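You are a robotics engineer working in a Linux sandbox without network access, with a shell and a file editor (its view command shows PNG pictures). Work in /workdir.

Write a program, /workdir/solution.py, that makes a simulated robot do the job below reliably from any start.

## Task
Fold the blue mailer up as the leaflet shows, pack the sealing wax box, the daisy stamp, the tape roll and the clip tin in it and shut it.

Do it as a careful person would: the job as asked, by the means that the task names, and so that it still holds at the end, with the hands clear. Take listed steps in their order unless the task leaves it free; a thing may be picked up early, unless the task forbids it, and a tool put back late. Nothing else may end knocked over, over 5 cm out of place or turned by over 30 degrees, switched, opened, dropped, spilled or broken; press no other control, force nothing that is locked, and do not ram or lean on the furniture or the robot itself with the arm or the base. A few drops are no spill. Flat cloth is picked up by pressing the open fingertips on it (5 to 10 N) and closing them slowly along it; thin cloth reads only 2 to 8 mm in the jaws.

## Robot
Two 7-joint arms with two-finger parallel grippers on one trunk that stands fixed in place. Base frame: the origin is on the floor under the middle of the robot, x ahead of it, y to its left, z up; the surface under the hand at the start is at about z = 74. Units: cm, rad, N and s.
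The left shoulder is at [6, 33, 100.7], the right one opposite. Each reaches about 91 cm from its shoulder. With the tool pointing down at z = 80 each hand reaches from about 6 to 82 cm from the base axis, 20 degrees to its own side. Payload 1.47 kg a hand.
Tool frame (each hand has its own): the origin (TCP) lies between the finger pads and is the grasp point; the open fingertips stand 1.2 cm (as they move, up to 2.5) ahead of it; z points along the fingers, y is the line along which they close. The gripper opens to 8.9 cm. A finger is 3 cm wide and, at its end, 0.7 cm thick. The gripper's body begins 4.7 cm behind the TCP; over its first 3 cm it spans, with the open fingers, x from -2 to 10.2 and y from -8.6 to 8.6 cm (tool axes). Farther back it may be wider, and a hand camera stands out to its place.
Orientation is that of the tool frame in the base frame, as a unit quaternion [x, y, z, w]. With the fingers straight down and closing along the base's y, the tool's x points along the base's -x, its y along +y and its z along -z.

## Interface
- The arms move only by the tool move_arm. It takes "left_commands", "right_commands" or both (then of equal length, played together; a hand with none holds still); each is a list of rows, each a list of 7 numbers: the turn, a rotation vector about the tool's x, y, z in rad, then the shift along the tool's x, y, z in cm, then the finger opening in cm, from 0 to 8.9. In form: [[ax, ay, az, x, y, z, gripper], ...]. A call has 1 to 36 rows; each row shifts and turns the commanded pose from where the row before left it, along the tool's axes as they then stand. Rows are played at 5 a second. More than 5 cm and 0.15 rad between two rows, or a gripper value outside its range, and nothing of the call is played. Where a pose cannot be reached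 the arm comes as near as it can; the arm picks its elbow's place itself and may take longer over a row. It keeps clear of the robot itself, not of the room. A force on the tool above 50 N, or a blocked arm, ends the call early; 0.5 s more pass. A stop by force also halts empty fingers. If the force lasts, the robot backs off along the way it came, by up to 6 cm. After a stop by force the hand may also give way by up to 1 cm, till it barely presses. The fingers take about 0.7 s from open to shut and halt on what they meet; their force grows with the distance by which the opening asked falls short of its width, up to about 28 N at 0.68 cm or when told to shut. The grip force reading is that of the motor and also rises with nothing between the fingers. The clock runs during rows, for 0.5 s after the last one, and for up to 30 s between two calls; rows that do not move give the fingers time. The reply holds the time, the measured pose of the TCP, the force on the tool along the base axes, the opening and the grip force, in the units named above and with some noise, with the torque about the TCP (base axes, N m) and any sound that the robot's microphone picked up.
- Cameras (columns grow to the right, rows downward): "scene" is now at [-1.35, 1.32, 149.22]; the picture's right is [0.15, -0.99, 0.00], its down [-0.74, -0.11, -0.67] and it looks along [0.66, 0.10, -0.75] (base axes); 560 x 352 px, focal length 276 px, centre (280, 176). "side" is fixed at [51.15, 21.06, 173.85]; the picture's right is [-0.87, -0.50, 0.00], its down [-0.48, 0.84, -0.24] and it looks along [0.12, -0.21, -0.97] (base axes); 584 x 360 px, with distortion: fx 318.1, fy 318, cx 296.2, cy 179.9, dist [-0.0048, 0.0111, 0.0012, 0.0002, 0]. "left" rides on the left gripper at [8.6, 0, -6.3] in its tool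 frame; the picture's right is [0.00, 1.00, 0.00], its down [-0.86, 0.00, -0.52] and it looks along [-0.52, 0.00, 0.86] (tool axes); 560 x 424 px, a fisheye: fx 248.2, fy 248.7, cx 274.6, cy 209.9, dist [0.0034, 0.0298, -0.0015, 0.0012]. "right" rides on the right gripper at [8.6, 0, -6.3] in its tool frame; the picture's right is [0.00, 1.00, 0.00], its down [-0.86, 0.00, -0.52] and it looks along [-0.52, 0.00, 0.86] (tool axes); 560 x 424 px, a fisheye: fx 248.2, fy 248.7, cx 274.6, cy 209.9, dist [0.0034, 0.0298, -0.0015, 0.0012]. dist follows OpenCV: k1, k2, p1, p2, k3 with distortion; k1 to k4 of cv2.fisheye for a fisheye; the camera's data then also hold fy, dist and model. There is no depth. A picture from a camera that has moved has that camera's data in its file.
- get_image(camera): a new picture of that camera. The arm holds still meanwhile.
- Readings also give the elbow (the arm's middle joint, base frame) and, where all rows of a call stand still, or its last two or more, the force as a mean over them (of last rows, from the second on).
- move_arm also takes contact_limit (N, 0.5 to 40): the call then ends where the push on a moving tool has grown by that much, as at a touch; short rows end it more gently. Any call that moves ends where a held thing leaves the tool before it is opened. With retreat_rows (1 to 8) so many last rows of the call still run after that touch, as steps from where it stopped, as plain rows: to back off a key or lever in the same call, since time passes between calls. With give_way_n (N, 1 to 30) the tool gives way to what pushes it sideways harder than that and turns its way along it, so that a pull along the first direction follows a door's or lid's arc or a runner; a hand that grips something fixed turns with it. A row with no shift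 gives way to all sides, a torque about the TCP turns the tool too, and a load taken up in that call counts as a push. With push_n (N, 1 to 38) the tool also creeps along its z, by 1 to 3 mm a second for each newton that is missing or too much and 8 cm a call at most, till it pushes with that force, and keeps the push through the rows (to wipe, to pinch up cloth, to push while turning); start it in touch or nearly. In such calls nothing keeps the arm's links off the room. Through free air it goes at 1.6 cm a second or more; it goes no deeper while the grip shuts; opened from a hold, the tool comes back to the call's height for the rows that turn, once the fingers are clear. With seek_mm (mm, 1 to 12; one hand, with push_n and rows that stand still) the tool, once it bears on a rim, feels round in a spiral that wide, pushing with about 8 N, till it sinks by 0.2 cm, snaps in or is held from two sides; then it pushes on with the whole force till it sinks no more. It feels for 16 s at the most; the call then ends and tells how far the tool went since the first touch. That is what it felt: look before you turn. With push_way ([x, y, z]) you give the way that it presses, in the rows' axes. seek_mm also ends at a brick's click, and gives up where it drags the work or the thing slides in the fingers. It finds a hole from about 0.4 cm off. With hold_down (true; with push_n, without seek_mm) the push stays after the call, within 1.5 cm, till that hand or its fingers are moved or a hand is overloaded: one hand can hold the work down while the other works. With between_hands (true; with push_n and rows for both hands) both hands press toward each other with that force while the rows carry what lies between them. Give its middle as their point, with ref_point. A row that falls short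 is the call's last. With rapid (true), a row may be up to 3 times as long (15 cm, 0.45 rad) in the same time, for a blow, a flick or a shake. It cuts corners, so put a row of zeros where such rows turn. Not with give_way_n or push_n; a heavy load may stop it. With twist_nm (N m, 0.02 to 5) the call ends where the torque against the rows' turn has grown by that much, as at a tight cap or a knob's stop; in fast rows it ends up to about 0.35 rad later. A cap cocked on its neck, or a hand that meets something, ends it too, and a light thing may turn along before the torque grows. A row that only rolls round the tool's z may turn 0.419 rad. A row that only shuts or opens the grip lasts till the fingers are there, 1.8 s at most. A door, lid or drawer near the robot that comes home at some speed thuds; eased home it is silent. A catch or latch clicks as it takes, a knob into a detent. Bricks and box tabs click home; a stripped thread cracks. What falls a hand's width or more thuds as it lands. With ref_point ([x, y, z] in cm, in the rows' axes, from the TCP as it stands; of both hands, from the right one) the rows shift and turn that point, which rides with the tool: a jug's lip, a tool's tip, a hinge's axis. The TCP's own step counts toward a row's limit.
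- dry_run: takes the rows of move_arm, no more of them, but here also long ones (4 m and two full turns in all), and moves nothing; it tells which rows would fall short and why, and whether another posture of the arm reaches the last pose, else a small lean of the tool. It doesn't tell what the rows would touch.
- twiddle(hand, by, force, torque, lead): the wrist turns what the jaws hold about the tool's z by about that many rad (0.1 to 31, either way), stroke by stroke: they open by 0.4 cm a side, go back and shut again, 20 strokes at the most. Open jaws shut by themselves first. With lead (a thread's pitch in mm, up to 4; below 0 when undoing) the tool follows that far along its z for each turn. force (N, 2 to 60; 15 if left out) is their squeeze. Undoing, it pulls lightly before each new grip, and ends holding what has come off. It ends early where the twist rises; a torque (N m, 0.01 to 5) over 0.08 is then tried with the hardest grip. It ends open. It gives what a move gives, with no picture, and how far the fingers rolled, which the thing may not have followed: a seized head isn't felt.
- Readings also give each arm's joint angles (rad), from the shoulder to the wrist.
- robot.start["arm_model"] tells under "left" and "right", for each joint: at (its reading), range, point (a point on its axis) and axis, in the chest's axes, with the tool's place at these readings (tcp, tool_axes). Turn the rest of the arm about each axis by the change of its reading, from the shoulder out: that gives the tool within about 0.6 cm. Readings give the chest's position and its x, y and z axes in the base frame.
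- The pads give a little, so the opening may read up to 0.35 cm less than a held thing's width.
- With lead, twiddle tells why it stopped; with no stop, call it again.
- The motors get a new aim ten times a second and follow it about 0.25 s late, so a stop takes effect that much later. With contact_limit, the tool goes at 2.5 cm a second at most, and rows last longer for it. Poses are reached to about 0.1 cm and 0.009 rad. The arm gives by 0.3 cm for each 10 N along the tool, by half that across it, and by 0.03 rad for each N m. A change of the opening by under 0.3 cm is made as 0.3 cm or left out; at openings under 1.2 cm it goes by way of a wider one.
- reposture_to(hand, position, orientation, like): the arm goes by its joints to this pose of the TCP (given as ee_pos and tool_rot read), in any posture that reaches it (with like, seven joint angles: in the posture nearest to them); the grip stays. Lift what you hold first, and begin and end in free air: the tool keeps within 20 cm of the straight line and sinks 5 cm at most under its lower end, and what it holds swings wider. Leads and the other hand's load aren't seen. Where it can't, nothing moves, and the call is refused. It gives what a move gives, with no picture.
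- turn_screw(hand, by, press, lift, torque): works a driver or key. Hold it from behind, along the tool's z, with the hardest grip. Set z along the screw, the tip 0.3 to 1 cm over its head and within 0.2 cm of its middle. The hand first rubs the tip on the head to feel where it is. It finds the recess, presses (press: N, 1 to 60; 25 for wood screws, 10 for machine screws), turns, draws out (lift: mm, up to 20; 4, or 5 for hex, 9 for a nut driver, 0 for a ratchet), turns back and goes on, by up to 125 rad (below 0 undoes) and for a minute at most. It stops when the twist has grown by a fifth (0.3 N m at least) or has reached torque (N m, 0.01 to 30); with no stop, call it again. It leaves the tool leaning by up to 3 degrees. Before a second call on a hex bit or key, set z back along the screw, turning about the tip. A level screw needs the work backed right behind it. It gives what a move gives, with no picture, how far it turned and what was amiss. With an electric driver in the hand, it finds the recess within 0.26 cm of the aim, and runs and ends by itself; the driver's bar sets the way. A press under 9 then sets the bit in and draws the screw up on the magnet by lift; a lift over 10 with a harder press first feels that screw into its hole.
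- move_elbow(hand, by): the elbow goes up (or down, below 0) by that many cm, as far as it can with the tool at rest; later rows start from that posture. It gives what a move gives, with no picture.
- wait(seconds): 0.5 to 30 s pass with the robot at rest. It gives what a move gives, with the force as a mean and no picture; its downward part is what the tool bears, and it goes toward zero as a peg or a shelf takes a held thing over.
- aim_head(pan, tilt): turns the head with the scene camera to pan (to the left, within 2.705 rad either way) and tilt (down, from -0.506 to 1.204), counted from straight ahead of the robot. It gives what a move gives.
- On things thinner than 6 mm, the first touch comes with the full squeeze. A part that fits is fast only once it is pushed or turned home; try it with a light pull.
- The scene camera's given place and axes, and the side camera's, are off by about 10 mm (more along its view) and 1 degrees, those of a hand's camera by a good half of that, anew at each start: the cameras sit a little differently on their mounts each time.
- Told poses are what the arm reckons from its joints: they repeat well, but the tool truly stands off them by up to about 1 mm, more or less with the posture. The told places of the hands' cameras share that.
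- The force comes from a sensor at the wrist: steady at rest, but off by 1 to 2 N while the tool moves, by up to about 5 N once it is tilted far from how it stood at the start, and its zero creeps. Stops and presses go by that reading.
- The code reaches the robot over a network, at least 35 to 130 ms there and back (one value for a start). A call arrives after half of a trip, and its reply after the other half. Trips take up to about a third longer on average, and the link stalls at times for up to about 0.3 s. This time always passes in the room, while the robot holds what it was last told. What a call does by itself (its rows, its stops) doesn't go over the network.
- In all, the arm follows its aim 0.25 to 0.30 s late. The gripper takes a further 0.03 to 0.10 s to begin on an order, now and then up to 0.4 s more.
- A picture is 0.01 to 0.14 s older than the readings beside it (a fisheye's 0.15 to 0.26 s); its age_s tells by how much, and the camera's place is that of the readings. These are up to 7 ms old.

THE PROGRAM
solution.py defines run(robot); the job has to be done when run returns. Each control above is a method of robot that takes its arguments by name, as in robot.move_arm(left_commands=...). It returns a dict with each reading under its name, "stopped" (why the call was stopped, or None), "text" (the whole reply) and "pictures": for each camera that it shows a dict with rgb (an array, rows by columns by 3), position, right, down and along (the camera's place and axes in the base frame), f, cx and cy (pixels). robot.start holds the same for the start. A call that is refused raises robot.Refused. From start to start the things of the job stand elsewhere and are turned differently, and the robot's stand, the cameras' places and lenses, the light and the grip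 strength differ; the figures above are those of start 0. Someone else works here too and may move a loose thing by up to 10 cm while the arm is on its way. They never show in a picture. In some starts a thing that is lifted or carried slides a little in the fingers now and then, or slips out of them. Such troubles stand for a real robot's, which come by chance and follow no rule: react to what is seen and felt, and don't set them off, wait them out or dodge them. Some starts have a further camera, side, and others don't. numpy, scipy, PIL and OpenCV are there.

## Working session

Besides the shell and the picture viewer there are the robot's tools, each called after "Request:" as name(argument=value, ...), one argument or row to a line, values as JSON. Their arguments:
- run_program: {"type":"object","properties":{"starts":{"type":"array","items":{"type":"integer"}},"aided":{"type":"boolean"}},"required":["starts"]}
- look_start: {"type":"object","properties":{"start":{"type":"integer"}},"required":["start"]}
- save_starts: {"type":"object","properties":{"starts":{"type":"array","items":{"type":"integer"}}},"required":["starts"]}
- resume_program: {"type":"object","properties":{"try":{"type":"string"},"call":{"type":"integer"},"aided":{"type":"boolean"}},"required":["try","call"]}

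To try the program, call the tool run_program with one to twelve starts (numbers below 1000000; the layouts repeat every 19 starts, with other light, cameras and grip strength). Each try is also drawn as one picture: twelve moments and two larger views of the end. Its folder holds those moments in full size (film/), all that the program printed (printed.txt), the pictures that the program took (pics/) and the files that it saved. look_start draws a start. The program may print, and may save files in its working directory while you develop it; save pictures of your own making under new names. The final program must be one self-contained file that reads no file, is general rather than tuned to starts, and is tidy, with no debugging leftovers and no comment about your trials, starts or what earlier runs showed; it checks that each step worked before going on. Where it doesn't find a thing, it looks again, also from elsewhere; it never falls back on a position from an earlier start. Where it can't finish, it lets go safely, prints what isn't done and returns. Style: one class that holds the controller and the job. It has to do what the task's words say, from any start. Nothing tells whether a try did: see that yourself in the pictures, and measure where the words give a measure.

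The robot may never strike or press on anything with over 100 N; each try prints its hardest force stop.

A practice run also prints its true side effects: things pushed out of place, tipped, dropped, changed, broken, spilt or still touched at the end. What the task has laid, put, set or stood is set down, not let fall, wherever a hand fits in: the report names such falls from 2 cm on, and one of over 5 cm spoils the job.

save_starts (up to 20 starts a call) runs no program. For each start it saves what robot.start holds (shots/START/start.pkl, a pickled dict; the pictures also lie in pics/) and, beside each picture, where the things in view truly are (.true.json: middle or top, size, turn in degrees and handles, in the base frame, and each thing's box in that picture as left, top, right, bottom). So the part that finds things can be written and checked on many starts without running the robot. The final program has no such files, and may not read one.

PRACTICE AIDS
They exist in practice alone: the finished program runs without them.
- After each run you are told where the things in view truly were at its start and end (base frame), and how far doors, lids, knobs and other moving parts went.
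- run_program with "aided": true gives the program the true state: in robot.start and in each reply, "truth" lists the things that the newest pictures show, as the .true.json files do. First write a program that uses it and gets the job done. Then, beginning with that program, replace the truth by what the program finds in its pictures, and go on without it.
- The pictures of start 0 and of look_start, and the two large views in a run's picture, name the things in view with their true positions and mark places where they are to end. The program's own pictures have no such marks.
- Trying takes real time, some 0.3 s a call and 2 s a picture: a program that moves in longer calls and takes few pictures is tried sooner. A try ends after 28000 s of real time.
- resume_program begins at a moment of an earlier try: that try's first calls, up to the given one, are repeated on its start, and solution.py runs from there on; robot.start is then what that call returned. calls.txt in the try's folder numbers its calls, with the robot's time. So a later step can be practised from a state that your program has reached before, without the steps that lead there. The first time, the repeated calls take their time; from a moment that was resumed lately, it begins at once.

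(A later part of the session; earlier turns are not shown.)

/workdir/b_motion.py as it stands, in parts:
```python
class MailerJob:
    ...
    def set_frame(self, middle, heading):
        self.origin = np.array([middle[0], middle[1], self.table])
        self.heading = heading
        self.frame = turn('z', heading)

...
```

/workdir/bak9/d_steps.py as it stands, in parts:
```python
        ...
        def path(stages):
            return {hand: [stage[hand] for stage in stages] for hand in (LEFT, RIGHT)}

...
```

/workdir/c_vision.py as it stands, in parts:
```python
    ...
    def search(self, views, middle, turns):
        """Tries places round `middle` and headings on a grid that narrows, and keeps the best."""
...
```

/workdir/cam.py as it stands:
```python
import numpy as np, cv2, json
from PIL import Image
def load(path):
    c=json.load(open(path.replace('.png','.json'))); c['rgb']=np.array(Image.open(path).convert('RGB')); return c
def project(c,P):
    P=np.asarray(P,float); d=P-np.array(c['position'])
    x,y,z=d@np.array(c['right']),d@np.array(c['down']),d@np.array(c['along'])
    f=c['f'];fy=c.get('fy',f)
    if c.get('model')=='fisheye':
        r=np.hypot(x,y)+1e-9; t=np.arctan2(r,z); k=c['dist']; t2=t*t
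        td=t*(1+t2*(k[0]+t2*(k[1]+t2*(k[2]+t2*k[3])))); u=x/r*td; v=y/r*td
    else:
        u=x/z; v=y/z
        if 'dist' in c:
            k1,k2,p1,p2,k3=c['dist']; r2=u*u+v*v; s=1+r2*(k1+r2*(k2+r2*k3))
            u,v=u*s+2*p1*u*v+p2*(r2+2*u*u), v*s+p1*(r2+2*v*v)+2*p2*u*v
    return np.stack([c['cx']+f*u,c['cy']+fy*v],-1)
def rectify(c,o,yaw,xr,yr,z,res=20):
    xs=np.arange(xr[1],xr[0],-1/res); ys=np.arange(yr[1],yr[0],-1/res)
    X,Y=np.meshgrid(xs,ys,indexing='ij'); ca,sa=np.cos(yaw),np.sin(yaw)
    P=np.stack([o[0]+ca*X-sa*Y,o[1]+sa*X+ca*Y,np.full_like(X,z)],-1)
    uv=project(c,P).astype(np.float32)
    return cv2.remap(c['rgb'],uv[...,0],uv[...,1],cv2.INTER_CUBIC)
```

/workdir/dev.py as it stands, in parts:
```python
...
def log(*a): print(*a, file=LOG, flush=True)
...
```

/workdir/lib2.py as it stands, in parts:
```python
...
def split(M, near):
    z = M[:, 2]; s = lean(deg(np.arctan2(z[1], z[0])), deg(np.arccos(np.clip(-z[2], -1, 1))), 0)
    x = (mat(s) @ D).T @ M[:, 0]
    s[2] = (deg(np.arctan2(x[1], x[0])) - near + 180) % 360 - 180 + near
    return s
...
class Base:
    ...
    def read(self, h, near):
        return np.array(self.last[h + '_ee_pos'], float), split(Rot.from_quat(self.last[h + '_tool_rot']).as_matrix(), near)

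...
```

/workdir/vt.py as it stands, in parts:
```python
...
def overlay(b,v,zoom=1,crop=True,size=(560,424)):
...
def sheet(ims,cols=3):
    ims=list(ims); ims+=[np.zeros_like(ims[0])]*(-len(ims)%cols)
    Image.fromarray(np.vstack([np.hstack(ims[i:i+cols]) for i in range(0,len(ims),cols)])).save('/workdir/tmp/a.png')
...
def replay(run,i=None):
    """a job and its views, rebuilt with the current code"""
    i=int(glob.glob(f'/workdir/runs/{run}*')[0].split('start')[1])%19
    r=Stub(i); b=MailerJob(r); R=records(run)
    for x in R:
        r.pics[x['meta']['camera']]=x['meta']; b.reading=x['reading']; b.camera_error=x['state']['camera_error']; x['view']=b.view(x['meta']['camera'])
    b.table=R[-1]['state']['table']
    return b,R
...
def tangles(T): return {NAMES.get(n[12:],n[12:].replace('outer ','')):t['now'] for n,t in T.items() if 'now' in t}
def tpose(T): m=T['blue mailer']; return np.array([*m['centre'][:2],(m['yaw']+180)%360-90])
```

```bash
cd /workdir && cat > an.py <<'E'
"""anomalies in logs: python3 an.py 056"""
import sys,glob,re,numpy as np
for d in sorted(glob.glob(f'/workdir/runs/{sys.argv[1]}*')):
    L=open(d+'/log.txt').read().split('\n'); print('==',d.split('/')[-1],[l for l in L if l.startswith('END')][:1] if '-e' in sys.argv else '')
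    cnt={}; prev=None
    for i,l in enumerate(L):
        why=None
        if l.startswith('REFUSED') or l.startswith('STOP'): why='x'
        elif l.startswith('   !!'):
            if 'as much as was asked' in l or l.strip().startswith('!! heard: click') and 'stopped' not in l: pass
            else: why='x'; l=L[i-1][:150]+'\n'+l[:170]
        elif l.startswith('#') and ' locate ' in l:
            m=re.search(r'err \[(.*?)\] \[(.*?)\]',l) 
            if m:
                e=np.abs(np.array(m[1].split(),float)); s=np.array(m[2].split(),float)
                if e[:2].max()>.45 or e[2]>1.6 or len(s)>1 or s.min()<.78: why='x'
        elif l.startswith('#') and ' spot ' in l:
            m=re.search(r'err \[(.*?)\]',l)
            if 'NONE' in l or (m and np.abs(np.array(m[1].split(),float)).max()>.7): why='x'
        elif l.startswith('#') and ' | ' in l:
            tag=l.split()[1][:-1]
            F=max([np.linalg.norm(np.array(f.split(),float)) for f in re.findall(r'F\[(.*?)\]',l)],default=0)
            if F>22: why='x'
            m=re.search(r'\| \[(.*?)\] y(-?\d+) t(\d+)',l)
            if m:
                p=np.r_[np.array(m[1].split(),float)[:2],float(m[2])/5]
                if prev is not None and np.linalg.norm(p-prev)>.9 and np.linalg.norm(p)>1.0 and tag not in('slide','carry','lower_lid','drag_to_edge','feel_table','prepare'): why='x'
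                prev=p
            for g in re.findall(r'<(\w+) +(tool)?\[(.*?)\] t(\d+)>',l):
                q=np.array(g[2].split(),float)
                if g[1] and (abs(q[0])>.45 or abs(q[2]-2.35)>.45 or int(g[3])>25) or (not g[1] and (tag in ('take','pack') or int(g[3])>3)): why='x'
        elif ' off ' in l and (float(l.split(' off ')[1].split()[0])>.5 or not l.rstrip().endswith(']')): why='x'
        m=re.match(r'#\d+ (\w+) ready (\w)',l)
        if m: cnt[m[1]]=cnt.get(m[1],0)+1
        if why: print('  ',l[:330])
    usual=dict(slide=4,crease_back=2,fold_back=2,fold_front=1,fold_ear=4,square_walls=2,drag_to_edge=0,take=4,fold_lid_wing=2,hold_lid=3,bend_tuck=1,tuck_in=1)
    print('   counts',{k:cnt.get(k,0) for k,v in usual.items() if cnt.get(k,0)>v})
E
python3 an.py 056
```

```text
== 056_start1 
   #57 crease_back: R[-17.3 -11.8 10.4] F[-0.2 0.6 1.0] | [1.7 -0.2 3.7] y2 t40 back 40
   #67 fold_back: R[2.7 -4.8 2.7] F[5.9 -2.3 15.6] | [-0.3 0.3 0.1] y6 t0 Rback ear -29, lid -28, back 152
   #138 raise_right_side: R[-1.8 -9.6 9.3] F[0.2 -1.4 1.4] | [1.0 0.2 0.1] y8 t0 Rinner 3, back 88, Rwall top 4, Router 90
   #139 roll_over: R[-0.2 -8.1 2.3] F[-0.3 0.8 0.9] g2.73 | [0.9 0.3 0.1] y7 t0 Rinner 52, Rwall top 102, Rback ear 93
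   !! stopped in row 15 (right hand): the held thing left the tool; the commanded pose is now the measured one []
   #142 roll_over: R[2.4 -8.7 3.0] F[-0.5 0.8 1.9] g1.27 | [1.2 0.2 0.1] y7 t0 Rwall top 73, Rinner 104
   !! stopped in row 4 (right hand): the held thing left the tool; the commanded pose is now the measured one []
   #147 make_right_side: L[-4.5 3.0 18.6] F[-0.4 -0.2 0.3] | [2.2 0.1 0.1] y0 t0 
   #182 roll_over: L[-0.3 8.6 3.0] F[-0.4 -2.4 -0.5] g1.27 | [-0.1 -0.0 0.2] y-1 t0 Lwall top 84, Linner 86, Lfront ear 90
   !! stopped in row 4 (left hand): the held thing left the tool; the commanded pose is now the measured one []
   #184 roll_over: L[2.6 8.8 2.9] F[-0.5 -1.0 -0.3] g0.68 | [-0.1 -0.0 0.1] y0 t0 Linner 97
   !! stopped in row 8 (left hand): the held thing left the tool; the commanded pose is now the measured one []
   #211 spot seali (4, 2) err [-1.3 0.3 0.2] 1 from middle [-1.1 0.2 0.0] [0.76 0.76 0.76] ([54.8, 10.4, 82.6], -1.0, 0)
   counts {'drag_to_edge': 1}
== 056_start19 
   #68 crease_back: R[-17.3 -11.8 10.5] F[0.2 0.0 0.3] | [1.7 -0.1 3.7] y1 t40 back 40
   #137 raise_right_side: R[-1.8 -9.6 9.4] F[0.4 -0.8 0.5] | [1.1 0.3 0.1] y8 t0 Rinner 3, back 88, Rwall top 3, Router 90
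   #138 roll_over: R[-0.2 -8.2 2.4] F[0.2 0.0 1.2] g2.65 | [1.1 0.4 0.1] y8 t0 Rwall top 103, Rinner 52
   !! stopped in row 15 (right hand): the held thing left the tool; the commanded pose is now the measured one []
   #140 roll_over: R[-0.2 -8.7 3.0] F[-0.4 -0.2 0.1] g1.19 | [0.9 0.4 0.1] y7 t0 Rwall top 72, Rinner 104
   !! stopped in row 4 (right hand): the held thing left the tool; the commanded pose is now the measured one []
   #142 roll_over: R[2.3 -8.7 2.9] F[-2.9 3.1 0.9] g0.75 | [1.8 0.2 0.1] y3 t0 Rwall top 80, Rinner 100
   #157 locate [53.6 23.7 -5.7] err [0.1 0.1 0.3] [0.5  0.32 0.94]  t=312
   #188 roll_over: L[-0.2 8.8 3.0] F[-1.0 0.4 0.0] g1.22 | [-0.1 -0.1 0.1] y-1 t0 Lwall top 73, Linner 105, Lfront ear 90
   !! stopped in row 4 (left hand): the held thing left the tool; the commanded pose is now the measured one []
   #191 roll_over: L[2.6 8.9 2.1] F[-0.3 0.7 1.3] g0.65 | [-0.1 -0.0 0.1] y0 t0 Linner 93, Lwall top 88
   !! heard: click, click / stopped in row 5 (left hand): the held thing left the tool; the commanded pose is now the measured one []
   #218 spot seali (4, 2) err [-1.9 -0.0 -0.5] 0 from middle [-1.9 0.1 0.0] [0.68 0.68 0.68 0.68] ([54.6, 10.6, 82.8], 180.0, 8)
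   counts {}
== 056_start26 
   #57 crease_back: R[-17.3 -11.7 10.4] F[0.3 0.4 -0.4] | [1.7 -0.3 3.7] y2 t40 back 40
   #138 raise_right_side: R[-1.8 -9.5 9.3] F[0.8 -0.3 0.2] | [1.1 0.2 0.1] y9 t0 Rinner 3, back 88, Rwall top 4, Router 90
   #141 roll_over: R[2.3 -8.7 3.2] F[0.6 0.0 0.5] g1.2 | [2.3 0.3 0.1] y6 t0 Rwall top 81, Rinner 98
   #141 roll_over: R[2.3 -8.7 3.2] F[0.6 0.0 0.5] g1.2 | [2.3 0.3 0.1] y6 t0 Rwall top 81, Rinner 98
   !! stopped in row 3 (right hand): the held thing left the tool; the commanded pose is now the measured one []
   #143 roll_over: R[2.5 -8.6 2.6] F[-4.8 -5.0 23.3] g1.01 | [2.3 0.3 0.1] y6 t0 Rwall top 88, Rinner 93, front 89
   #182 roll_over: L[2.6 8.6 2.9] F[-0.1 -2.0 0.4] g1.23 | [0.3 0.0 0.1] y-1 t0 Lwall top 80, Linner 92
   !! stopped in row 4 (left hand): the held thing left the tool; the commanded pose is now the measured one []
   #184 roll_over: L[2.6 8.8 2.0] F[-0.6 -0.9 2.0] g0.67 | [0.2 0.0 0.1] y0 t0 Linner 87, Lwall top 93
   !! heard: click, click / stopped in row 6 (left hand): the held thing left the tool; the commanded pose is now the measured one []
   counts {'drag_to_edge': 1}
== 056_start27 
   #68 crease_back: R[-17.2 -12.0 10.3] F[-0.4 -0.3 -0.1] | [1.8 -0.2 3.7] y1 t40 back 40
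   #137 raise_right_side: R[-1.8 -9.7 9.3] F[-0.4 -0.6 -0.5] | [1.1 0.2 0.1] y9 t0 Rinner 3, Rwall top 4, Router 90
   #138 roll_over: R[-0.1 -8.2 2.3] F[-0.1 -0.6 0.7] g2.73 | [1.0 0.2 0.1] y8 t0 Rwall top 103, Rinner 52, Rback ear 93
   !! stopped in row 15 (right hand): the held thing left the tool; the commanded pose is now the measured one []
   #141 roll_over: R[2.4 -8.6 3.2] F[-5.5 -3.2 3.0] g1.45 | [1.5 0.4 0.1] y11 t0 Rwall top 78, Rinner 103
   #142 roll_over: R[2.4 -8.6 3.2] F[-12.7 -13.9 22.8] g1.45 | [1.5 0.4 0.1] y11 t0 
   #148 make_right_side: L[-4.1 2.7 18.7] F[0.2 0.3 0.0] | [2.2 0.1 0.1] y0 t0 tuck flap 1, lid -6
   #184 roll_over: L[2.5 8.5 2.9] F[-1.0 -1.6 -0.3] g1.28 | [0.5 -0.2 0.1] y-2 t0 Lwall top 81, Linner 90
   !! stopped in row 4 (left hand): the held thing left the tool; the commanded pose is now the measured one []
   #186 roll_over: L[2.6 8.8 2.2] F[0.0 -0.2 0.0] g0.64 | [-0.0 -0.1 0.1] y-1 t0 Linner 92, Lwall top 88
   !! heard: click, click / stopped in row 4 (left hand): the held thing left the tool; the commanded pose is now the measured one []
   counts {}
== 056_start30 
   #68 crease_back: R[-17.3 -11.8 10.5] F[0.1 0.0 -0.8] | [1.7 -0.3 3.7] y1 t40 back 40
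   #137 raise_right_side: R[-1.8 -9.7 9.3] F[0.0 -0.5 -0.1] | [0.9 -0.1 0.1] y8 t0 Rinner 4, Rwall top 5, Router 90
   #140 roll_over: R[2.3 -8.6 3.1] F[-4.7 -2.5 1.1] g1.36 | [1.5 0.3 0.1] y11 t0 Rwall top 75, Rinner 105
   #141 roll_over: R[2.4 -8.6 3.0] F[-11.7 -13.6 24.6] g1.4 | [1.5 0.3 0.1] y11 t0 Rwall top 87, Rinner 93
   #143 grip_side: R[-0.5 -8.7 2.6] F[-2.8 -1.0 0.9] g0.68 | [1.8 0.2 0.1] y2 t0 front 88
   #179 roll_over: L[-0.3 8.8 3.1] F[0.2 -0.1 -0.7] g1.24 | [-0.2 -0.1 0.1] y0 t0 Lwall top 83, Linner 96
   !! stopped in row 4 (left hand): the held thing left the tool; the commanded pose is now the measured one []
   #244 take: R[14.0 -27.1 6.8] F[-0.1 -0.0 -0.3] g6.48 | [-0.1 -0.1 0.1] y-1 t0  <tape  [67.3 -12.6 75.4] t0>
   #246 spot tape  (4, 4) NONE [] ([62.3, -11.8, 75.4], 176.0, 0)
   #247 take: R[13.9 -27.2 13.7] F[0.1 -0.5 -0.2] g6.48 | [-0.1 -0.1 0.1] y-1 t0  <tape  [62.3 -11.8 75.4] t0>
   counts {'take': 5}
== 056_start32 
   #57 crease_back: R[-17.3 -11.7 10.3] F[0.2 -0.1 -0.2] | [1.8 -0.2 3.7] y1 t40 back 40
   #126 raise_right_side: R[-1.8 -9.6 9.3] F[0.2 -0.1 -0.2] | [1.0 0.1 0.1] y7 t0 Rinner 4, back 89, Rwall top 5, Router 90
   #127 roll_over: R[-0.1 -8.1 2.6] F[0.2 0.1 -0.4] g2.6 | [0.9 0.3 0.1] y7 t0 Rwall top 103, Rinner 51, Rback ear 93
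   !! stopped in row 15 (right hand): the held thing left the tool; the commanded pose is now the measured one []
   #130 roll_over: R[2.3 -8.8 3.3] F[-0.1 -0.1 -0.6] g1.31 | [1.2 0.3 0.1] y8 t0 Rwall top 73, Rinner 105
   !! stopped in row 3 (right hand): the held thing left the tool; the commanded pose is now the measured one []
   #132 roll_over: R[2.5 -8.6 2.6] F[-7.0 -8.0 22.7] g1.2 | [1.2 0.4 0.1] y8 t0 Rinner 92, Rwall top 88
   #135 make_right_side: L[-4.2 2.9 18.6] F[0.2 0.0 0.0] | [2.2 0.2 0.1] y0 t0 tuck flap 1, lid -8
   #170 roll_over: L[-0.2 8.8 3.0] F[0.1 0.0 0.0] g1.31 | [-0.0 -0.2 0.1] y0 t0 Lwall top 81, Linner 98, Lfront ear 90
   !! stopped in row 4 (left hand): the held thing left the tool; the commanded pose is now the measured one []
   #198 spot seali (4, 2) err [-0.8 0.1 0.0] 2 from middle [-0.7 0.1 0.0] [0.85 0.85 0.85] ([54.7, 5.6, 82.7], 0.0, 0)
   counts {}
== 056_start34 
   #68 crease_back: R[-17.3 -11.8 10.4] F[-0.6 0.1 -0.2] | [1.8 -0.2 3.7] y1 t40 back 40
   #104 fold_ear ready r [0.4 1.4 -0.5 0.4 1.3 1.5 0.4] off 0.8 cost [0.3 0.3 2.0 0.0 0.2 0.0 0.0 0.3 0.4] 
   #137 raise_right_side: R[-1.8 -9.6 9.4] F[-0.4 -0.6 0.3] | [1.0 0.1 0.1] y7 t0 Rinner 4, Rwall top 4, Router 90
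   #138 roll_over: R[-0.2 -8.0 3.5] F[-0.5 -0.0 -0.6] g2.93 | [1.0 0.3 0.1] y7 t0 Rwall top 103, Rinner 39, Rback ear 92
   !! stopped in row 14 (right hand): the held thing left the tool; the commanded pose is now the measured one []
   #142 roll_over: R[2.5 -8.6 3.4] F[-13.6 -14.9 23.7] g1.32 | [1.7 0.5 0.1] y10 t0 
   #143 roll_over: R[2.3 -8.4 3.4] F[-1.6 -0.1 -0.4] g1.25 | [2.0 0.5 0.1] y6 t0 Rinner 100, front 87
   !! stopped in row 1 (right hand): the held thing left the tool; the commanded pose is now the measured one []
   #146 roll_over: R[2.5 -8.7 2.6] F[-9.7 -9.6 19.6] g1.04 | [1.9 0.3 0.1] y5 t0 Rinner 92, Rwall top 88
   #185 roll_over: L[2.4 8.5 2.9] F[0.0 0.0 0.3] g1.4 | [0.3 -0.1 0.1] y-1 t0 Lwall top 76, Linner 98
   !! stopped in row 4 (left hand): the held thing left the tool; the commanded pose is now the measured one []
   #187 roll_over: L[2.5 8.5 2.0] F[-1.1 0.1 2.0] g0.64 | [0.1 -0.1 0.1] y-1 t0 Linner 85, Lwall top 96
   !! heard: click, click / stopped in row 7 (left hand): the held thing left the tool; the commanded pose is now the measured one []
   #213 spot seali (4, 2) err [-3.0 -0.0 -0.6] -0 from middle [-3.1 0.0 0.0] [0.58 0.58 0.61] ([57.1, 12.4, 82.7], -1.0, 8)
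   #214 set_down: R[3.0 -4.5 3.3] F[-0.7 -0.2 -0.6] g3.12 | [1.1 -0.5 0.1] y7 t0  <seali tool[0.2 0.1 2.2] t8>
   #228 take: R[3.6 -29.4 6.7] F[-0.4 -0.2 -0.5] g5.45 | [-0.1 -0.1 0.1] y-0 t0  <daisy [64.8 -9.5 75.5] t0>
   REFUSED reposture_to it found no way there; nothing moved
   REFUSED reposture_to it found no way there; nothing moved
   REFUSED reposture_to it found no way there; nothing moved
   REFUSED reposture_to it found no way there; nothing moved
   REFUSED reposture_to it found no way there; nothing moved
   REFUSED reposture_to it found no way there; nothing moved
   REFUSED reposture_to it found no way there; nothing moved
   REFUSED reposture_to it found no way there; nothing moved
   STOP hen, self.on_lid(s, lid, 0, 10)]) |     ~~~~~~~~~~^^^^^^^^^^^^^^^^^^^^^^^^^^^^^^^^^^^^^^^^^^^^^^^^^^^^^^^^^^^^^^^^^^^^^^^^^^^^^^^^^^^^^^^^^^^^^^^^^^ |   File "solution.py", line 316, in ready |     self.reposture(hand, path[0], self.postures(hand, path)[0]) |     ~~~~~~~~~~~~~~^^^^^^^^^^^^^^^^^^^^^^^^^^^^^^^^^^^^^^^^^^^^^ |
   #308 let_go: R[-8.2 -19.3 45.3] F[-0.1 -0.1 -0.8] g7.52 | [-0.1 -0.1 0.1] y0 t0 
   !! right hand out of reach, approached as far as the arm can: row 25 (row 25: the arm is stretched; short by 0.7 cm and 0.0 rad) ['[-0.1 -0.1 -0.0 1.8 0.0 1.4 0.7]', '
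   counts {'take': 5}
== 056_start37 
   #68 crease_back: R[-17.2 -12.0 10.3] F[0.9 0.3 -0.3] | [1.8 -0.2 3.7] y1 t40 back 40
   #82 rest left off 0.6 None
   #92 fold_front: R[-2.9 -4.8 1.8] F[-0.8 -0.4 3.4] | [0.4 -0.0 0.1] y1 t0 front 148, Rfront ear -27, Lfront ear -27
   !! stopped in row 32 (left hand): the force on the tool passed its limit at 50 N (the readings are from after the stop); the commanded pose is now the measured one []
   #150 raise_right_side: R[-1.7 -9.6 9.4] F[0.0 -0.1 0.1] | [1.1 0.2 0.1] y8 t0 Rinner 3, back 88, Rwall top 3, Router 90
   #152 roll_over: R[-0.1 -8.7 3.0] F[1.6 0.2 -0.4] g1.12 | [1.1 0.3 0.1] y6 t0 Rfront ear 90, Rwall top 73, Rinner 105, Rback ear 90
   !! stopped in row 4 (right hand): the held thing left the tool; the commanded pose is now the measured one []
   #157 grip_side: R[-0.5 -8.8 2.5] F[-1.4 0.9 0.3] g0.64 | [1.6 0.1 0.1] y1 t0 
   #169 locate [52.3 28.9 -4.2] err [0.2 0.1 0.8] [0.52 0.36 0.92]  t=331
   #201 roll_over: L[2.4 8.6 2.9] F[-0.4 -2.0 0.6] g1.16 | [0.2 -0.1 0.1] y-1 t0 Lwall top 79, Linner 94
   !! stopped in row 4 (left hand): the held thing left the tool; the commanded pose is now the measured one []
   #203 roll_over: L[2.5 8.7 2.0] F[-0.4 -1.4 1.8] g0.64 | [0.2 -0.2 0.1] y-1 t0 Linner 86, Lwall top 95
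   !! heard: click, click / stopped in row 6 (left hand): the held thing left the tool; the commanded pose is now the measured one []
   #229 spot seali (4, 2) err [-2.3 -0.0 -0.1] -0 from middle [-2.4 -0.0 0.0] [0.65 0.65 0.65] ([54.5, 14.4, 82.9], 179.0, 0)
   #230 set_down: R[2.6 -4.5 3.3] F[0.6 -0.5 -0.3] g3.12 | [1.1 -0.5 0.1] y7 t0  <seali tool[-0.1 0.1 2.3] t8>
   REFUSED reposture_to it found no way there; nothing moved
   REFUSED reposture_to it found no way there; nothing moved
   REFUSED reposture_to it found no way there; nothing moved
   REFUSED reposture_to it found no way there; nothing moved
   REFUSED reposture_to it found no way there; nothing moved
   REFUSED reposture_to it found no way there; nothing moved
   REFUSED reposture_to it found no way there; nothing moved
   REFUSED reposture_to it found no way there; nothing moved
   STOP hen, self.on_lid(s, lid, 0, 10)]) |     ~~~~~~~~~~^^^^^^^^^^^^^^^^^^^^^^^^^^^^^^^^^^^^^^^^^^^^^^^^^^^^^^^^^^^^^^^^^^^^^^^^^^^^^^^^^^^^^^^^^^^^^^^^^^ |   File "solution.py", line 316, in ready |     self.reposture(hand, path[0], self.postures(hand, path)[0]) |     ~~~~~~~~~~~~~~^^^^^^^^^^^^^^^^^^^^^^^^^^^^^^^^^^^^^^^^^^^^^ |
   #317 let_go: R[-5.4 -19.6 43.8] F[0.4 -0.0 0.1] g7.44 | [-0.1 -0.1 0.1] y0 t0 
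   !! right hand out of reach, approached as far as the arm can: row 22 (row 22: the arm is stretched; short by 0.4 cm and 0.0 rad) ['[-0.2 -0.1 0.1 1.8 0.0 1.4 0.7]', '[
   counts {'drag_to_edge': 1}
== 056_start47 
   #68 crease_back: R[-17.3 -11.8 10.4] F[-0.2 1.0 -0.2] | [1.7 -0.2 3.6] y1 t40 back 40
   #92 fold_front: R[-3.3 -4.4 2.0] F[-1.1 1.9 2.0] | [0.4 0.0 0.0] y2 t0 front 142, Rfront ear -9, Lfront ear -9
   !! stopped in row 30 (left hand): the force on the tool passed its limit at 50 N (the readings are from after the stop); the commanded pose is now the measured one []
   #138 raise_right_side: R[-1.9 -9.6 9.3] F[-0.2 -0.2 -1.5] | [1.1 0.0 0.0] y8 t0 Rinner 4, Rwall top 5, Router 90
   #139 roll_over: R[-0.3 -8.2 2.3] F[0.2 1.3 -0.3] g2.72 | [1.0 0.2 0.0] y8 t0 Rfront ear 94, Rwall top 102, Rinner 51, Rback ear 92
   !! stopped in row 15 (right hand): the held thing left the tool; the commanded pose is now the measured one []
   #142 roll_over: R[2.5 -8.7 3.1] F[-5.8 -2.2 2.4] g1.51 | [1.8 0.4 0.0] y12 t0 Rwall top 71, Rinner 109, back 87
   #143 roll_over: R[2.5 -8.7 3.1] F[-13.3 -13.3 26.8] g1.51 | [1.8 0.4 0.0] y12 t0 
   #146 roll_over: R[2.5 -8.6 2.7] F[-11.8 -10.8 21.7] g1.32 | [1.4 0.3 0.0] y9 t0 Rwall top 88, Rinner 93
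   #149 make_right_side: L[-4.2 2.7 18.5] F[0.2 0.3 0.3] | [2.6 0.1 0.0] y-0 t0 tuck flap 1, lid -7
   #185 roll_over: L[2.3 8.5 3.0] F[0.3 -1.2 0.9] g1.23 | [0.5 -0.2 0.2] y-1 t1 Lwall top 79, Linner 93
   !! stopped in row 4 (left hand): the held thing left the tool; the commanded pose is now the measured one []
   #187 roll_over: L[2.4 8.8 2.0] F[-0.6 0.0 2.6] g0.67 | [0.2 -0.1 0.0] y-1 t0 Linner 84, Lwall top 96
   !! heard: click, click / stopped in row 7 (left hand): the held thing left the tool; the commanded pose is now the measured one []
   counts {}
== 056_start5 
   #68 crease_back: R[-17.3 -11.9 10.5] F[0.3 0.1 0.0] | [1.7 -0.3 3.5] y2 t40 back 40
   #82 rest left off 0.4 None
   #137 raise_right_side: R[-1.8 -9.7 9.3] F[-0.2 -0.4 0.3] | [1.0 0.0 -0.1] y8 t0 Rinner 3, Rwall top 4, Router 90
   #140 roll_over: R[2.3 -8.7 3.1] F[-6.6 -3.7 2.0] g1.52 | [1.6 0.3 -0.1] y12 t0 Rwall top 69, Rinner 111
   #141 roll_over: R[2.4 -8.5 3.1] F[-10.5 -8.5 20.9] g0.97 | [2.6 0.4 -0.1] y5 t0 
   #183 roll_over: L[1.7 8.4 3.0] F[-0.4 -1.4 -1.6] g1.36 | [0.2 -0.1 -0.1] y-1 t0 Lwall top 86, Linner 84
   !! stopped in row 4 (left hand): the held thing left the tool; the commanded pose is now the measured one []
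   #185 roll_over: L[2.6 8.7 2.1] F[-1.5 -2.0 0.0] g0.68 | [0.5 -0.2 -0.1] y-2 t0 Linner 92, Lwall top 88
   !! heard: click, click / stopped in row 6 (left hand): the held thing left the tool; the commanded pose is now the measured one []
   counts {}
== 056_start54 
   #57 crease_back: R[-17.3 -11.8 10.4] F[-0.1 -0.0 0.1] | [1.8 -0.1 3.7] y1 t40 back 40
   #81 fold_front: R[-3.0 -4.5 1.7] F[-0.9 0.3 4.1] | [0.6 0.0 0.1] y1 t0 front 147, Rfront ear -25, Lfront ear -25
   !! stopped in row 32 (left hand): the force on the tool passed its limit at 50 N (the readings are from after the stop); the commanded pose is now the measured one []
   #127 raise_right_side: R[-1.8 -9.6 9.5] F[0.2 0.1 -0.2] | [1.0 -0.0 0.1] y8 t0 Rinner 3, Rwall top 4, Router 90
   #128 roll_over: R[-0.3 -8.1 2.4] F[-0.4 -0.1 0.9] g2.71 | [1.0 0.1 0.1] y8 t0 Rwall top 102, Rinner 51, Rback ear 93
   !! stopped in row 15 (right hand): the held thing left the tool; the commanded pose is now the measured one []
   #132 roll_over: R[2.6 -8.6 2.9] F[-9.1 -10.1 20.6] g1.35 | [1.4 0.2 0.1] y10 t0 Rwall top 88, Rinner 92
   #134 grip_side: R[-0.4 -8.8 2.6] F[-2.3 -1.0 0.6] g0.69 | [1.8 0.1 0.1] y3 t0 
   #171 roll_over: L[2.4 8.5 3.1] F[-0.7 -1.1 1.3] g1.32 | [0.2 -0.1 0.1] y-1 t0 Lwall top 84, Linner 87
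   !! stopped in row 4 (left hand): the held thing left the tool; the commanded pose is now the measured one []
   #172 roll_over: L[2.6 8.9 2.9] F[0.5 -0.3 0.2] g0.69 R[-2.8 -8.8 2.6] F[0.0 0.7 -0.1] g0.63 | [-0.3 0.0 0.1] y-0 t0 Linner 97
   !! stopped in row 5 (left hand): the held thing left the tool; the commanded pose is now the measured one []
   counts {}
== 056_start6 
   #68 crease_back: R[-17.3 -11.7 10.3] F[-0.1 -0.3 0.3] | [1.7 -0.3 3.6] y1 t40 back 40
   #137 raise_right_side: R[-1.7 -9.7 9.3] F[-1.0 -0.7 0.0] | [1.0 0.2 0.0] y8 t0 Rinner 3, Rwall top 4, Router 90
   #140 roll_over: R[2.4 -8.7 3.2] F[-0.2 -0.0 -0.9] g1.23 | [2.3 0.2 0.0] y6 t0 Rwall top 79, Rinner 100
   #140 roll_over: R[2.4 -8.7 3.2] F[-0.2 -0.0 -0.9] g1.23 | [2.3 0.2 0.0] y6 t0 Rwall top 79, Rinner 100
   !! stopped in row 4 (right hand): the held thing left the tool; the commanded pose is now the measured one []
   #142 roll_over: R[2.5 -8.7 2.6] F[-7.4 -8.3 20.2] g1.09 | [2.3 0.2 0.0] y6 t0 Rwall top 87, Rinner 93
   #152 locate [54.2 19.3 -3.0] err [0.0 0.2 -0.0] [0.51 0.87]  t=316
   #184 roll_over: L[1.5 8.6 3.0] F[1.2 -0.8 -0.7] g1.15 | [0.2 -0.1 0.0] y-1 t0 Lwall top 79, Linner 94
   !! stopped in row 3 (left hand): the held thing left the tool; the commanded pose is now the measured one []
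   #186 roll_over: L[2.5 8.6 2.2] F[1.5 -1.0 0.5] g0.67 | [0.4 -0.3 0.0] y-1 t0 Linner 99, Lwall top 81
   !! stopped in row 4 (left hand): the held thing left the tool; the commanded pose is now the measured one []
   counts {}
```

```bash
cd /workdir && sed -n '/== make_right_side/,/== make_left_ears/p' runs/056_start5/log.txt | cut -c1-170; sed -n '/== make_front/,/== make_right_ears/p' runs/056_start47/log.txt | cut -c1-170; grep -n "^9[0-3]\b" runs/056_start47/calls.txt | cut -c1-300; grep -h "fold_front: R.*front 1[345]" runs/056*/log.txt | cut -c1-150
```

```text
== make_right_side after call 132
#133 ready_for_side ready r [0.0 0.6 1.0 2.0 -1.4 1.0 2.0] off 0.0 cost [0.0 0.0 0.9 0.0 0.0 0.0 0.0 0.4 0.2] 
#134 raise_right_side: R[-8.2 -13.2 -3.0] F[-0.3 -0.2 0.5] | [-0.0 -0.0 -0.1] y0 t0 
#135 raise_right_side: R[-5.7 -13.2 -3.0] F[-0.1 -0.1 -0.2] | [-0.0 -0.0 -0.1] y0 t0 
#136 raise_right_side: R[-4.4 -10.3 3.2] F[-2.5 -0.8 0.0] | [0.4 -0.0 -0.1] y3 t0 back 87, Router 83
#137 raise_right_side: R[-1.8 -9.7 9.3] F[-0.2 -0.4 0.3] | [1.0 0.0 -0.1] y8 t0 Rinner 3, Rwall top 4, Router 90
#138 roll_over: R[-0.2 -8.2 2.4] F[0.5 -1.6 2.8] g2.75 | [1.0 0.2 -0.1] y8 t0 Rfront ear 95, Rwall top 102, Rinner 51, Rback ear 93
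#139 roll_over: R[-0.4 -8.6 2.9] F[-2.0 2.0 -3.9] g1.65 | [1.0 0.2 0.1] y8 t2 Rfront ear 90, Rwall top 86, Rinner 82, front 90, Rback ear 89, Louter 2
#140 roll_over: R[2.3 -8.7 3.1] F[-6.6 -3.7 2.0] g1.52 | [1.6 0.3 -0.1] y12 t0 Rwall top 69, Rinner 111
#141 roll_over: R[2.4 -8.5 3.1] F[-10.5 -8.5 20.9] g0.97 | [2.6 0.4 -0.1] y5 t0 
#142 roll_over: R[2.5 -8.8 2.9] F[-0.6 2.9 -1.8] g1.28 | [2.6 0.3 -0.1] y4 t0 Rwall top 73, Rinner 105, front 84
#143 roll_over: R[2.5 -8.8 3.0] F[-2.6 0.6 0.3] g0.88 | [2.5 0.2 -0.1] y4 t0 Rinner 107
#144 roll_over: R[2.8 -8.7 2.0] F[-1.2 -0.9 9.2] g0.92 | [2.5 0.2 -0.1] y4 t0 Rinner 93, Rwall top 87
   !! heard: click, click []
#145 roll_over: R[2.7 -8.8 3.1] F[-0.1 -0.0 -0.1] g1.28 | [2.5 0.2 -0.1] y4 t0 front 87
#146 grip_side: R[-0.2 -8.9 2.8] F[-0.7 -3.7 4.0] g0.77 | [2.4 0.2 -0.1] y3 t0 front 85
#147 make_right_side: L[-4.0 2.8 18.7] F[-0.7 0.5 0.2] | [2.9 0.1 0.0] y0 t1 lid -7, tuck flap 1
#151 locate [59.1 24.1 -5.7] err [-0.1 0.1 -0.7] [0.83] lid:-10/-7 Lback ear:7/-19 t=319
== make_left_ears after call 151
== make_front after call 87
#88 make_front ready l [-0.1 -0.0 0.1 2.2 0.4 1.0 1.2] off 0.1 cost [0.0 0.0 0.0 0.0 0.0 0.0 0.0 0.1 0.1] 
#89 make_front: L[3.1 3.2 1.3] F[-0.1 0.6 0.1] | [0.1 -0.1 0.0] y1 t0 Lback ear -24
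#90 pin_floor: L[3.1 3.2 0.6] F[-1.1 -0.4 14.6] | [0.1 -0.0 0.0] y1 t0 back 82
#91 fold_front ready r [1.1 0.3 0.1 2.2 -1.2 0.5 1.9] off 0.0 cost [0.0 0.0 0.0 0.0 0.0 0.0 0.0 0.3 0.3] 
#92 fold_front: R[-3.3 -4.4 2.0] F[-1.1 1.9 2.0] | [0.4 0.0 0.0] y2 t0 front 142, Rfront ear -9, Lfront ear -9
   !! stopped in row 30 (left hand): the force on the tool passed its limit at 50 N (the readings are from after the stop); the commanded pose is now the measured one []
#93 fold_front: L[3.1 3.2 0.6] F[-1.9 0.6 17.5] R[-2.9 -4.5 1.1] F[-4.8 -2.9 12.4] | [0.5 -0.1 0.0] y2 t0 front 155, Rfront ear -43, Lfront ear -43
#94 wait:  | [0.5 -0.1 0.0] y2 t0 front 158, Rfront ear -62, Lfront ear -62
#95 fold_front: R[-12.4 -9.6 11.0] F[-0.8 1.4 -0.9] | [0.5 -0.1 0.0] y2 t0 front 119, Lfront ear -33, Rfront ear -33
#99 locate [51.7 20.4 -6.6] err [0.0 0.0 -0.6] [0.94] front:111/119 Rfront ear:0/-33 t=213
#100 make_front: L[2.3 3.1 1.1] F[0.3 0.0 0.2] | [-0.2 -0.0 0.0] y1 t0 front 93
#101 pin_floor: L[-0.0 3.1 0.6] F[-1.6 -0.6 18.3] | [-0.2 -0.0 0.0] y1 t0 
#104 locate [51.5 20.4 -6.6] err [-0.0 -0.0 -0.6] [0.96] Rfront ear:17/-33 t=218
== make_right_ears after call 104
90:90 189.1 s move_arm
91:91 192.4 s reposture_to
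92:92 198.9 s move_arm
93:93 201.7 s move_arm
#81 fold_front: R[-2.9 -4.7 1.3] F[-7.7 -6.2 15.5] | [0.2 0.1 0.1] y1 t0 Rfront ear -44, front 156, Lfront ear -44
#92 fold_front: R[-3.0 -4.6 1.3] F[-7.4 -6.3 15.0] | [0.3 0.0 0.1] y0 t0 front 155, Rfront ear -41, Lfront ear -41
#81 fold_front: R[-2.8 -4.5 1.2] F[-7.4 -6.0 14.6] | [0.3 0.0 0.1] y1 t0 front 156, Rfront ear -45, Lfront ear -45
#92 fold_front: R[-2.8 -4.7 1.4] F[-7.4 -6.7 13.6] | [0.3 0.1 0.1] y1 t0 front 154, Rfront ear -37, Lfront ear -37
#92 fold_front: R[-3.0 -4.5 1.3] F[-7.7 -6.0 13.6] | [0.1 -0.0 0.1] y0 t0 front 157, Rfront ear -48, Lback ear -29, Lfront ear -48, lid -20
#81 fold_front: R[-2.9 -4.6 1.2] F[-7.9 -7.0 16.0] | [0.3 0.0 0.1] y1 t0 front 156, Rfront ear -46, Lfront ear -46
#92 fold_front: R[-2.9 -4.8 1.4] F[-7.7 -7.1 13.8] | [0.3 -0.1 0.1] y1 t0 front 153, Rfront ear -36, Lfront ear -36
#92 fold_front: R[-2.9 -4.8 1.8] F[-0.8 -0.4 3.4] | [0.4 -0.0 0.1] y1 t0 front 148, Rfront ear -27, Lfront ear -27
#92 fold_front: R[-3.3 -4.4 2.0] F[-1.1 1.9 2.0] | [0.4 0.0 0.0] y2 t0 front 142, Rfront ear -9, Lfront ear -9
#92 fold_front: R[-2.9 -4.7 1.3] F[-6.5 -5.5 12.5] | [0.1 -0.1 -0.1] y1 t0 front 154, Rfront ear -35, Lfront ear -35
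#81 fold_front: R[-3.0 -4.5 1.7] F[-0.9 0.3 4.1] | [0.6 0.0 0.1] y1 t0 front 147, Rfront ear -25, Lfront ear -25
#92 fold_front: R[-3.0 -4.4 1.2] F[-7.8 -6.2 13.8] | [0.2 -0.0 0.0] y0 t0 front 155, Rfront ear -42, Lfront ear -42
```

```bash
cd /workdir && cut -c1-200 runs/055_start6/log.txt | head -30; cat runs/056_start47/printed.txt | tail -5; ls runs/056_start47; sed -n 88,96p runs/056_start47/calls.txt
```

```text
== make_front after call 76
#77 make_front ready l [-0.2 -0.0 0.3 2.2 0.4 1.0 1.3] off 0.1 cost [0.0 0.0 0.0 0.0 0.0 0.0 0.0 0.1 0.1] 
#78 make_front: L[3.2 3.2 1.4] F[-0.4 -0.2 -0.1] | [0.1 -0.1 0.0] y-0 t0 back 84, Lback ear -34
#79 pin_floor: L[3.1 3.1 0.6] F[-0.9 0.0 14.5] | [0.1 -0.1 0.0] y-0 t0 back 83, lid -20
#80 probe ready r [1.2 0.2 -0.1 2.3 -1.2 0.4 1.9] off 0.0 cost [0.0 0.0 0.0 0.0 0.0 0.0 0.0 0.4 9.3] 
#81 probe: R[-7.5 -4.5 3.6] F[-2.2 -0.8 0.4] | [0.2 -0.1 0.0] y1 t0 front 82
#81 x: L[3.1 3.1 0.6] F[0.8 0.4 14.2] R[-7.5 -4.5 3.6] F[-2.2 -0.8 0.4] | [0.2 -0.1 0.0] y1 t0 
#82 probe: R[-6.6 -4.5 3.6] F[-2.5 0.9 -0.2] | [0.2 -0.1 0.0] y1 t0 front 93
#82 PROBE 95: L[3.1 3.1 0.6] F[0.7 0.3 14.7] R[-6.6 -4.5 3.6] F[-2.5 0.9 -0.2] | [0.2 -0.1 0.0] y1 t0 
#83 probe: R[-6.0 -4.6 3.5] F[-2.3 0.0 0.8] | [0.2 -0.1 0.0] y1 t0 front 101
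#83 PROBE 102: L[3.1 3.1 0.6] F[1.3 0.1 13.2] R[-6.0 -4.6 3.5] F[-2.3 0.0 0.8] | [0.2 -0.1 0.0] y1 t0 
#84 probe: R[-5.6 -4.6 3.4] F[-2.0 -0.2 1.7] | [0.2 -0.1 0.0] y1 t0 front 106
#84 PROBE 108: L[3.1 3.1 0.6] F[0.8 0.2 14.6] R[-5.6 -4.6 3.4] F[-2.0 -0.2 1.7] | [0.2 -0.1 0.0] y1 t0 
#85 probe: R[-5.1 -4.6 3.1] F[-2.3 -0.3 1.6] | [0.2 -0.1 0.0] y1 t0 front 113
#85 PROBE 114: L[3.1 3.1 0.6] F[0.9 0.2 14.0] R[-5.1 -4.6 3.1] F[-2.3 -0.3 1.6] | [0.2 -0.1 0.0] y1 t0 
#87 probe: R[-4.8 -4.6 3.0] F[-2.0 -0.1 1.0] | [0.2 -0.1 0.0] y1 t0 front 118
#87 PROBE 120: L[3.1 3.1 0.6] F[0.8 0.4 14.3] R[-4.8 -4.6 3.0] F[-2.0 -0.1 1.0] | [0.2 -0.1 0.0] y1 t0 
#88 probe: R[-4.3 -4.6 2.7] F[-2.0 0.7 0.7] | [0.2 -0.1 0.0] y1 t0 front 126
#88 PROBE 128: L[3.1 3.1 0.6] F[0.7 0.3 14.1] R[-4.3 -4.6 2.7] F[-2.0 0.7 0.7] | [0.2 -0.1 0.0] y1 t0 
#89 probe: R[-3.8 -4.6 2.3] F[-1.5 -0.5 1.5] | [0.2 -0.1 0.0] y1 t0 front 136
#89 PROBE 136: L[3.1 3.1 0.6] F[1.0 0.3 13.9] R[-3.8 -4.6 2.3] F[-1.5 -0.5 1.5] | [0.2 -0.1 0.0] y1 t0 
#90 probe: R[-3.6 -4.6 2.1] F[-3.8 -1.8 3.3] | [0.2 -0.1 0.0] y1 t0 front 140, Rfront ear -4, Lfront ear -4
#90 PROBE 144: L[3.1 3.1 0.6] F[0.9 0.3 13.7] R[-3.6 -4.6 2.1] F[-3.8 -1.8 3.3] | [0.2 -0.1 0.0] y1 t0 
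#91 probe: R[-3.3 -4.6 1.8] F[-4.4 -3.4 6.2] | [0.2 -0.1 0.0] y1 t0 front 146, Rfront ear -15, Lfront ear -15
#91 PROBE 152: L[3.1 3.1 0.6] F[0.9 0.4 14.3] R[-3.3 -4.6 1.8] F[-4.4 -3.4 6.2] | [0.2 -0.1 0.0] y1 t0 
#93 probe: R[-3.2 -4.6 1.6] F[-4.6 -3.3 8.5] | [0.2 -0.1 0.0] y1 t0 front 151, Rfront ear -28, Lfront ear -28
#93 PROBE 160: L[3.2 3.1 0.6] F[1.3 -0.3 13.2] R[-3.2 -4.6 1.6] F[-4.6 -3.3 8.5] | [0.2 -0.1 0.0] y1 t0 
#94 probe: R[-2.9 -4.5 1.2] F[-7.0 -5.2 12.6] | [0.2 -0.1 0.0] y1 t0 front 157, Rfront ear -50, Lfront ear -50
#94 PROBE 168: L[3.1 3.1 0.6] F[1.0 0.1 13.8] R[-2.9 -4.5 1.2] F[-7.0 -5.2 12.6] | [0.2 -0.1 0.0] y1 t0 
STOP n |     step() |     ~~~~^^ |   File "solution.py", line 1371, in go |     log(f'== {name} after call {self.n}'); step() |                                            ~~~~^^ |   File "solution.py"
The mailer is folded, packed and shut.
calls.txt
film
film.png
log.txt
pics
printed.txt
solution.py
state_fold_lid_wings.txt
state_make_back.txt
state_make_front.txt
state_make_left_ears.txt
state_make_left_side.txt
state_make_lid.txt
state_make_right_ears.txt
state_make_right_side.txt
state_make_square.txt
state_make_tuck.txt
state_pack_gifts.txt
state_prepare.txt
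state_shut.txt
views.txt
88 185.8 s reposture_to
89 187.6 s move_arm
90 189.1 s move_arm
91 192.4 s reposture_to
92 198.9 s move_arm
93 201.7 s move_arm
94 207.2 s wait
95 210.2 s move_arm
96 212.4 s reposture_to
```

```bash
cd /workdir && for d in runs/056*; do echo -n "${d:9} "; sed -n '/== make_front/,/== make_right_side/p' $d/log.txt | grep -v locate | grep -o "^#[0-9]* [a-z_]*:\|\bfront [0-9]*\|\bback [0-9]*" | awk '/^#/{t=$2;next}{printf "%s%s ", substr($1,1,1),$2}'; echo; done
```

```text
start1 b84 b82 f156 f159 f93 f83 b92 b90 f92 
start19 f155 f158 f92 f83 b90 f91 
start26 f156 f160 f93 b83 b82 f82 b92 b90 f92 
start27 b82 f154 f158 f92 b84 b83 f84 b89 f92 
start30 f157 f160 f93 f83 b89 f92 
start32 f156 f160 f93 b86 b83 f82 b91 f91 
start34 b84 b82 f153 f157 f91 b84 b82 f82 b88 f91 
start37 f148 f154 f161 f119 f94 f79 b92 b90 f91 
start47 b82 f142 f155 f158 f119 f93 f82 b90 f92 
start5 f154 f158 f92 b81 b79 f84 b90 f92 
start54 b81 f147 f158 f159 f120 f95 f82 b91 f92 
start6 b85 b82 f155 f160 f93 f83 b89 b90 f92 
```

```bash
cd /workdir && grep -h -B3 "^#157 locate" runs/056_start19/log.txt | cut -c1-200; grep -h -B3 "^#169 locate" runs/056_start37/log.txt | cut -c1-200; grep -h -B3 "^#152 locate" runs/056_start6/log.txt | cut -c1-200
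cat > tmp/h5.py <<'E'
import sys; sys.path.insert(0,'/workdir')
from vt import *
ims=[]
for run,lo,hi in (('056_start19',147,151),('056_start37',159,163)):
    b,R=replay(run); X=[r for r in R if lo<=r['n']<=hi][:2]; print([(x['n'],x['meta']['camera']) for x in X]); s=X[0]['state']; V=[x['view'] for x in X]
    b.angles=dict(s['angles']); b.set_frame(s['origin'],s['heading']); b.camera_error=s['camera_error']
    b.locked={'front','back'}|{k for k in b.angles if k.startswith('right')}
    print(b.angles, tangles(X[0]['T']),tpose(X[0]['T']),s['origin'],s['heading'])
    ims+=[overlay(b,v) for v in V]
    b.search(V,s['origin'],s['heading']+np.arange(-30,31,10)); print(b.origin,b.heading); ims+=[overlay(b,V[0])]
sheet(ims)
E
python3 tmp/h5.py
```

```text
#145 grip_side: R[-0.4 -8.8 2.5] F[-2.4 -0.8 1.9] g0.68 | [1.8 0.1 0.1] y1 t0 
#146 make_right_side: L[-4.3 2.7 18.6] F[-0.6 0.2 -0.3] | [2.2 0.1 0.1] y0 t0 tuck flap 1, lid -8
#154 locate: L[-5.4 19.6 35.6] F[-0.5 0.5 -0.2] | [2.2 0.1 0.1] y0 t0 
#157 locate [53.6 23.7 -5.7] err [0.1 0.1 0.3] [0.5  0.32 0.94]  t=312
#157 grip_side: R[-0.5 -8.8 2.5] F[-1.4 0.9 0.3] g0.64 | [1.6 0.1 0.1] y1 t0 
#158 make_right_side: L[-4.6 2.9 18.6] F[0.6 -0.7 -0.1] | [1.9 0.0 0.1] y-0 t0 lid -8
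#166 locate: L[-3.6 14.9 35.7] F[0.1 -0.8 0.0] | [1.8 0.0 0.1] y-0 t0 
#169 locate [52.3 28.9 -4.2] err [0.2 0.1 0.8] [0.52 0.36 0.92]  t=331
#143 roll_over: R[2.4 -8.8 2.8] F[-0.4 0.2 -0.4] g1.23 | [2.2 0.2 0.0] y5 t0 front 88
#144 grip_side: R[-0.5 -8.9 2.5] F[-0.4 -3.8 1.7] g0.76 | [2.1 0.1 0.0] y3 t0 front 84
#145 make_right_side: L[-4.2 2.8 18.6] F[-0.6 -0.1 -0.5] | [2.7 0.1 0.1] y0 t1 tuck flap 1
#152 locate [54.2 19.3 -3.0] err [0.0 0.2 -0.0] [0.51 0.87]  t=316
[(149, 'scene'), (150, 'left')]
{'back': 90, 'lid': np.float64(5.302091899088116), 'left back ear': np.float64(-24.234824190289267), 'right back ear': 90, 'front': 90, 'left front ear': np.float64(-34.43914310354416), 'right front ear': 90, 'right wall': 90, 'right wall top': 90, 'right inner wall': 90} {'front': 89.7, 'right front ear': 89.5, 'left front ear': -32.1, 'right wall': 89.8, 'right wall top': 88.4, 'right inner wall': 92.1, 'left wall': 0.2, 'left wall top': 0.0, 'back': 88.5, 'right back ear': 89.5, 'left inner wall': -0.1, 'left back ear': -28.3, 'left lid wing': 0.0, 'lid': -7.5, 'right lid wing': 1.2, 'tuck': 1.4} [53.5 23.6 -6. ] [51.3  23.77 73.97] -6.176489897733283
[56.5  22.97 73.97] 4.923510102266716
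[(161, 'scene'), (162, 'left')]
{'back': 90, 'lid': np.float64(4.888938005829143), 'left back ear': np.float64(-23.762528551890814), 'right back ear': 90, 'front': 90, 'left front ear': np.float64(-29.481092524042133), 'right front ear': 90, 'right wall': 90, 'right wall top': 90, 'right inner wall': 90} {'front': 91.3, 'left front ear': -32.6, 'right front ear': 89.5, 'left wall': 0.3, 'left wall top': 0.1, 'left inner wall': -0.0, 'right wall': 89.8, 'right wall top': 87.3, 'back': 87.8, 'left back ear': -26.3, 'right inner wall': 93.1, 'right back ear': 89.5, 'left lid wing': 0.1, 'lid': -8.2, 'right lid wing': 1.2, 'tuck': 1.1} [52.2 28.8 -5. ] [50.29 28.92 74.04] -4.5939835088373435
[54.79 28.22 74.04] 5.4060164911626565
```

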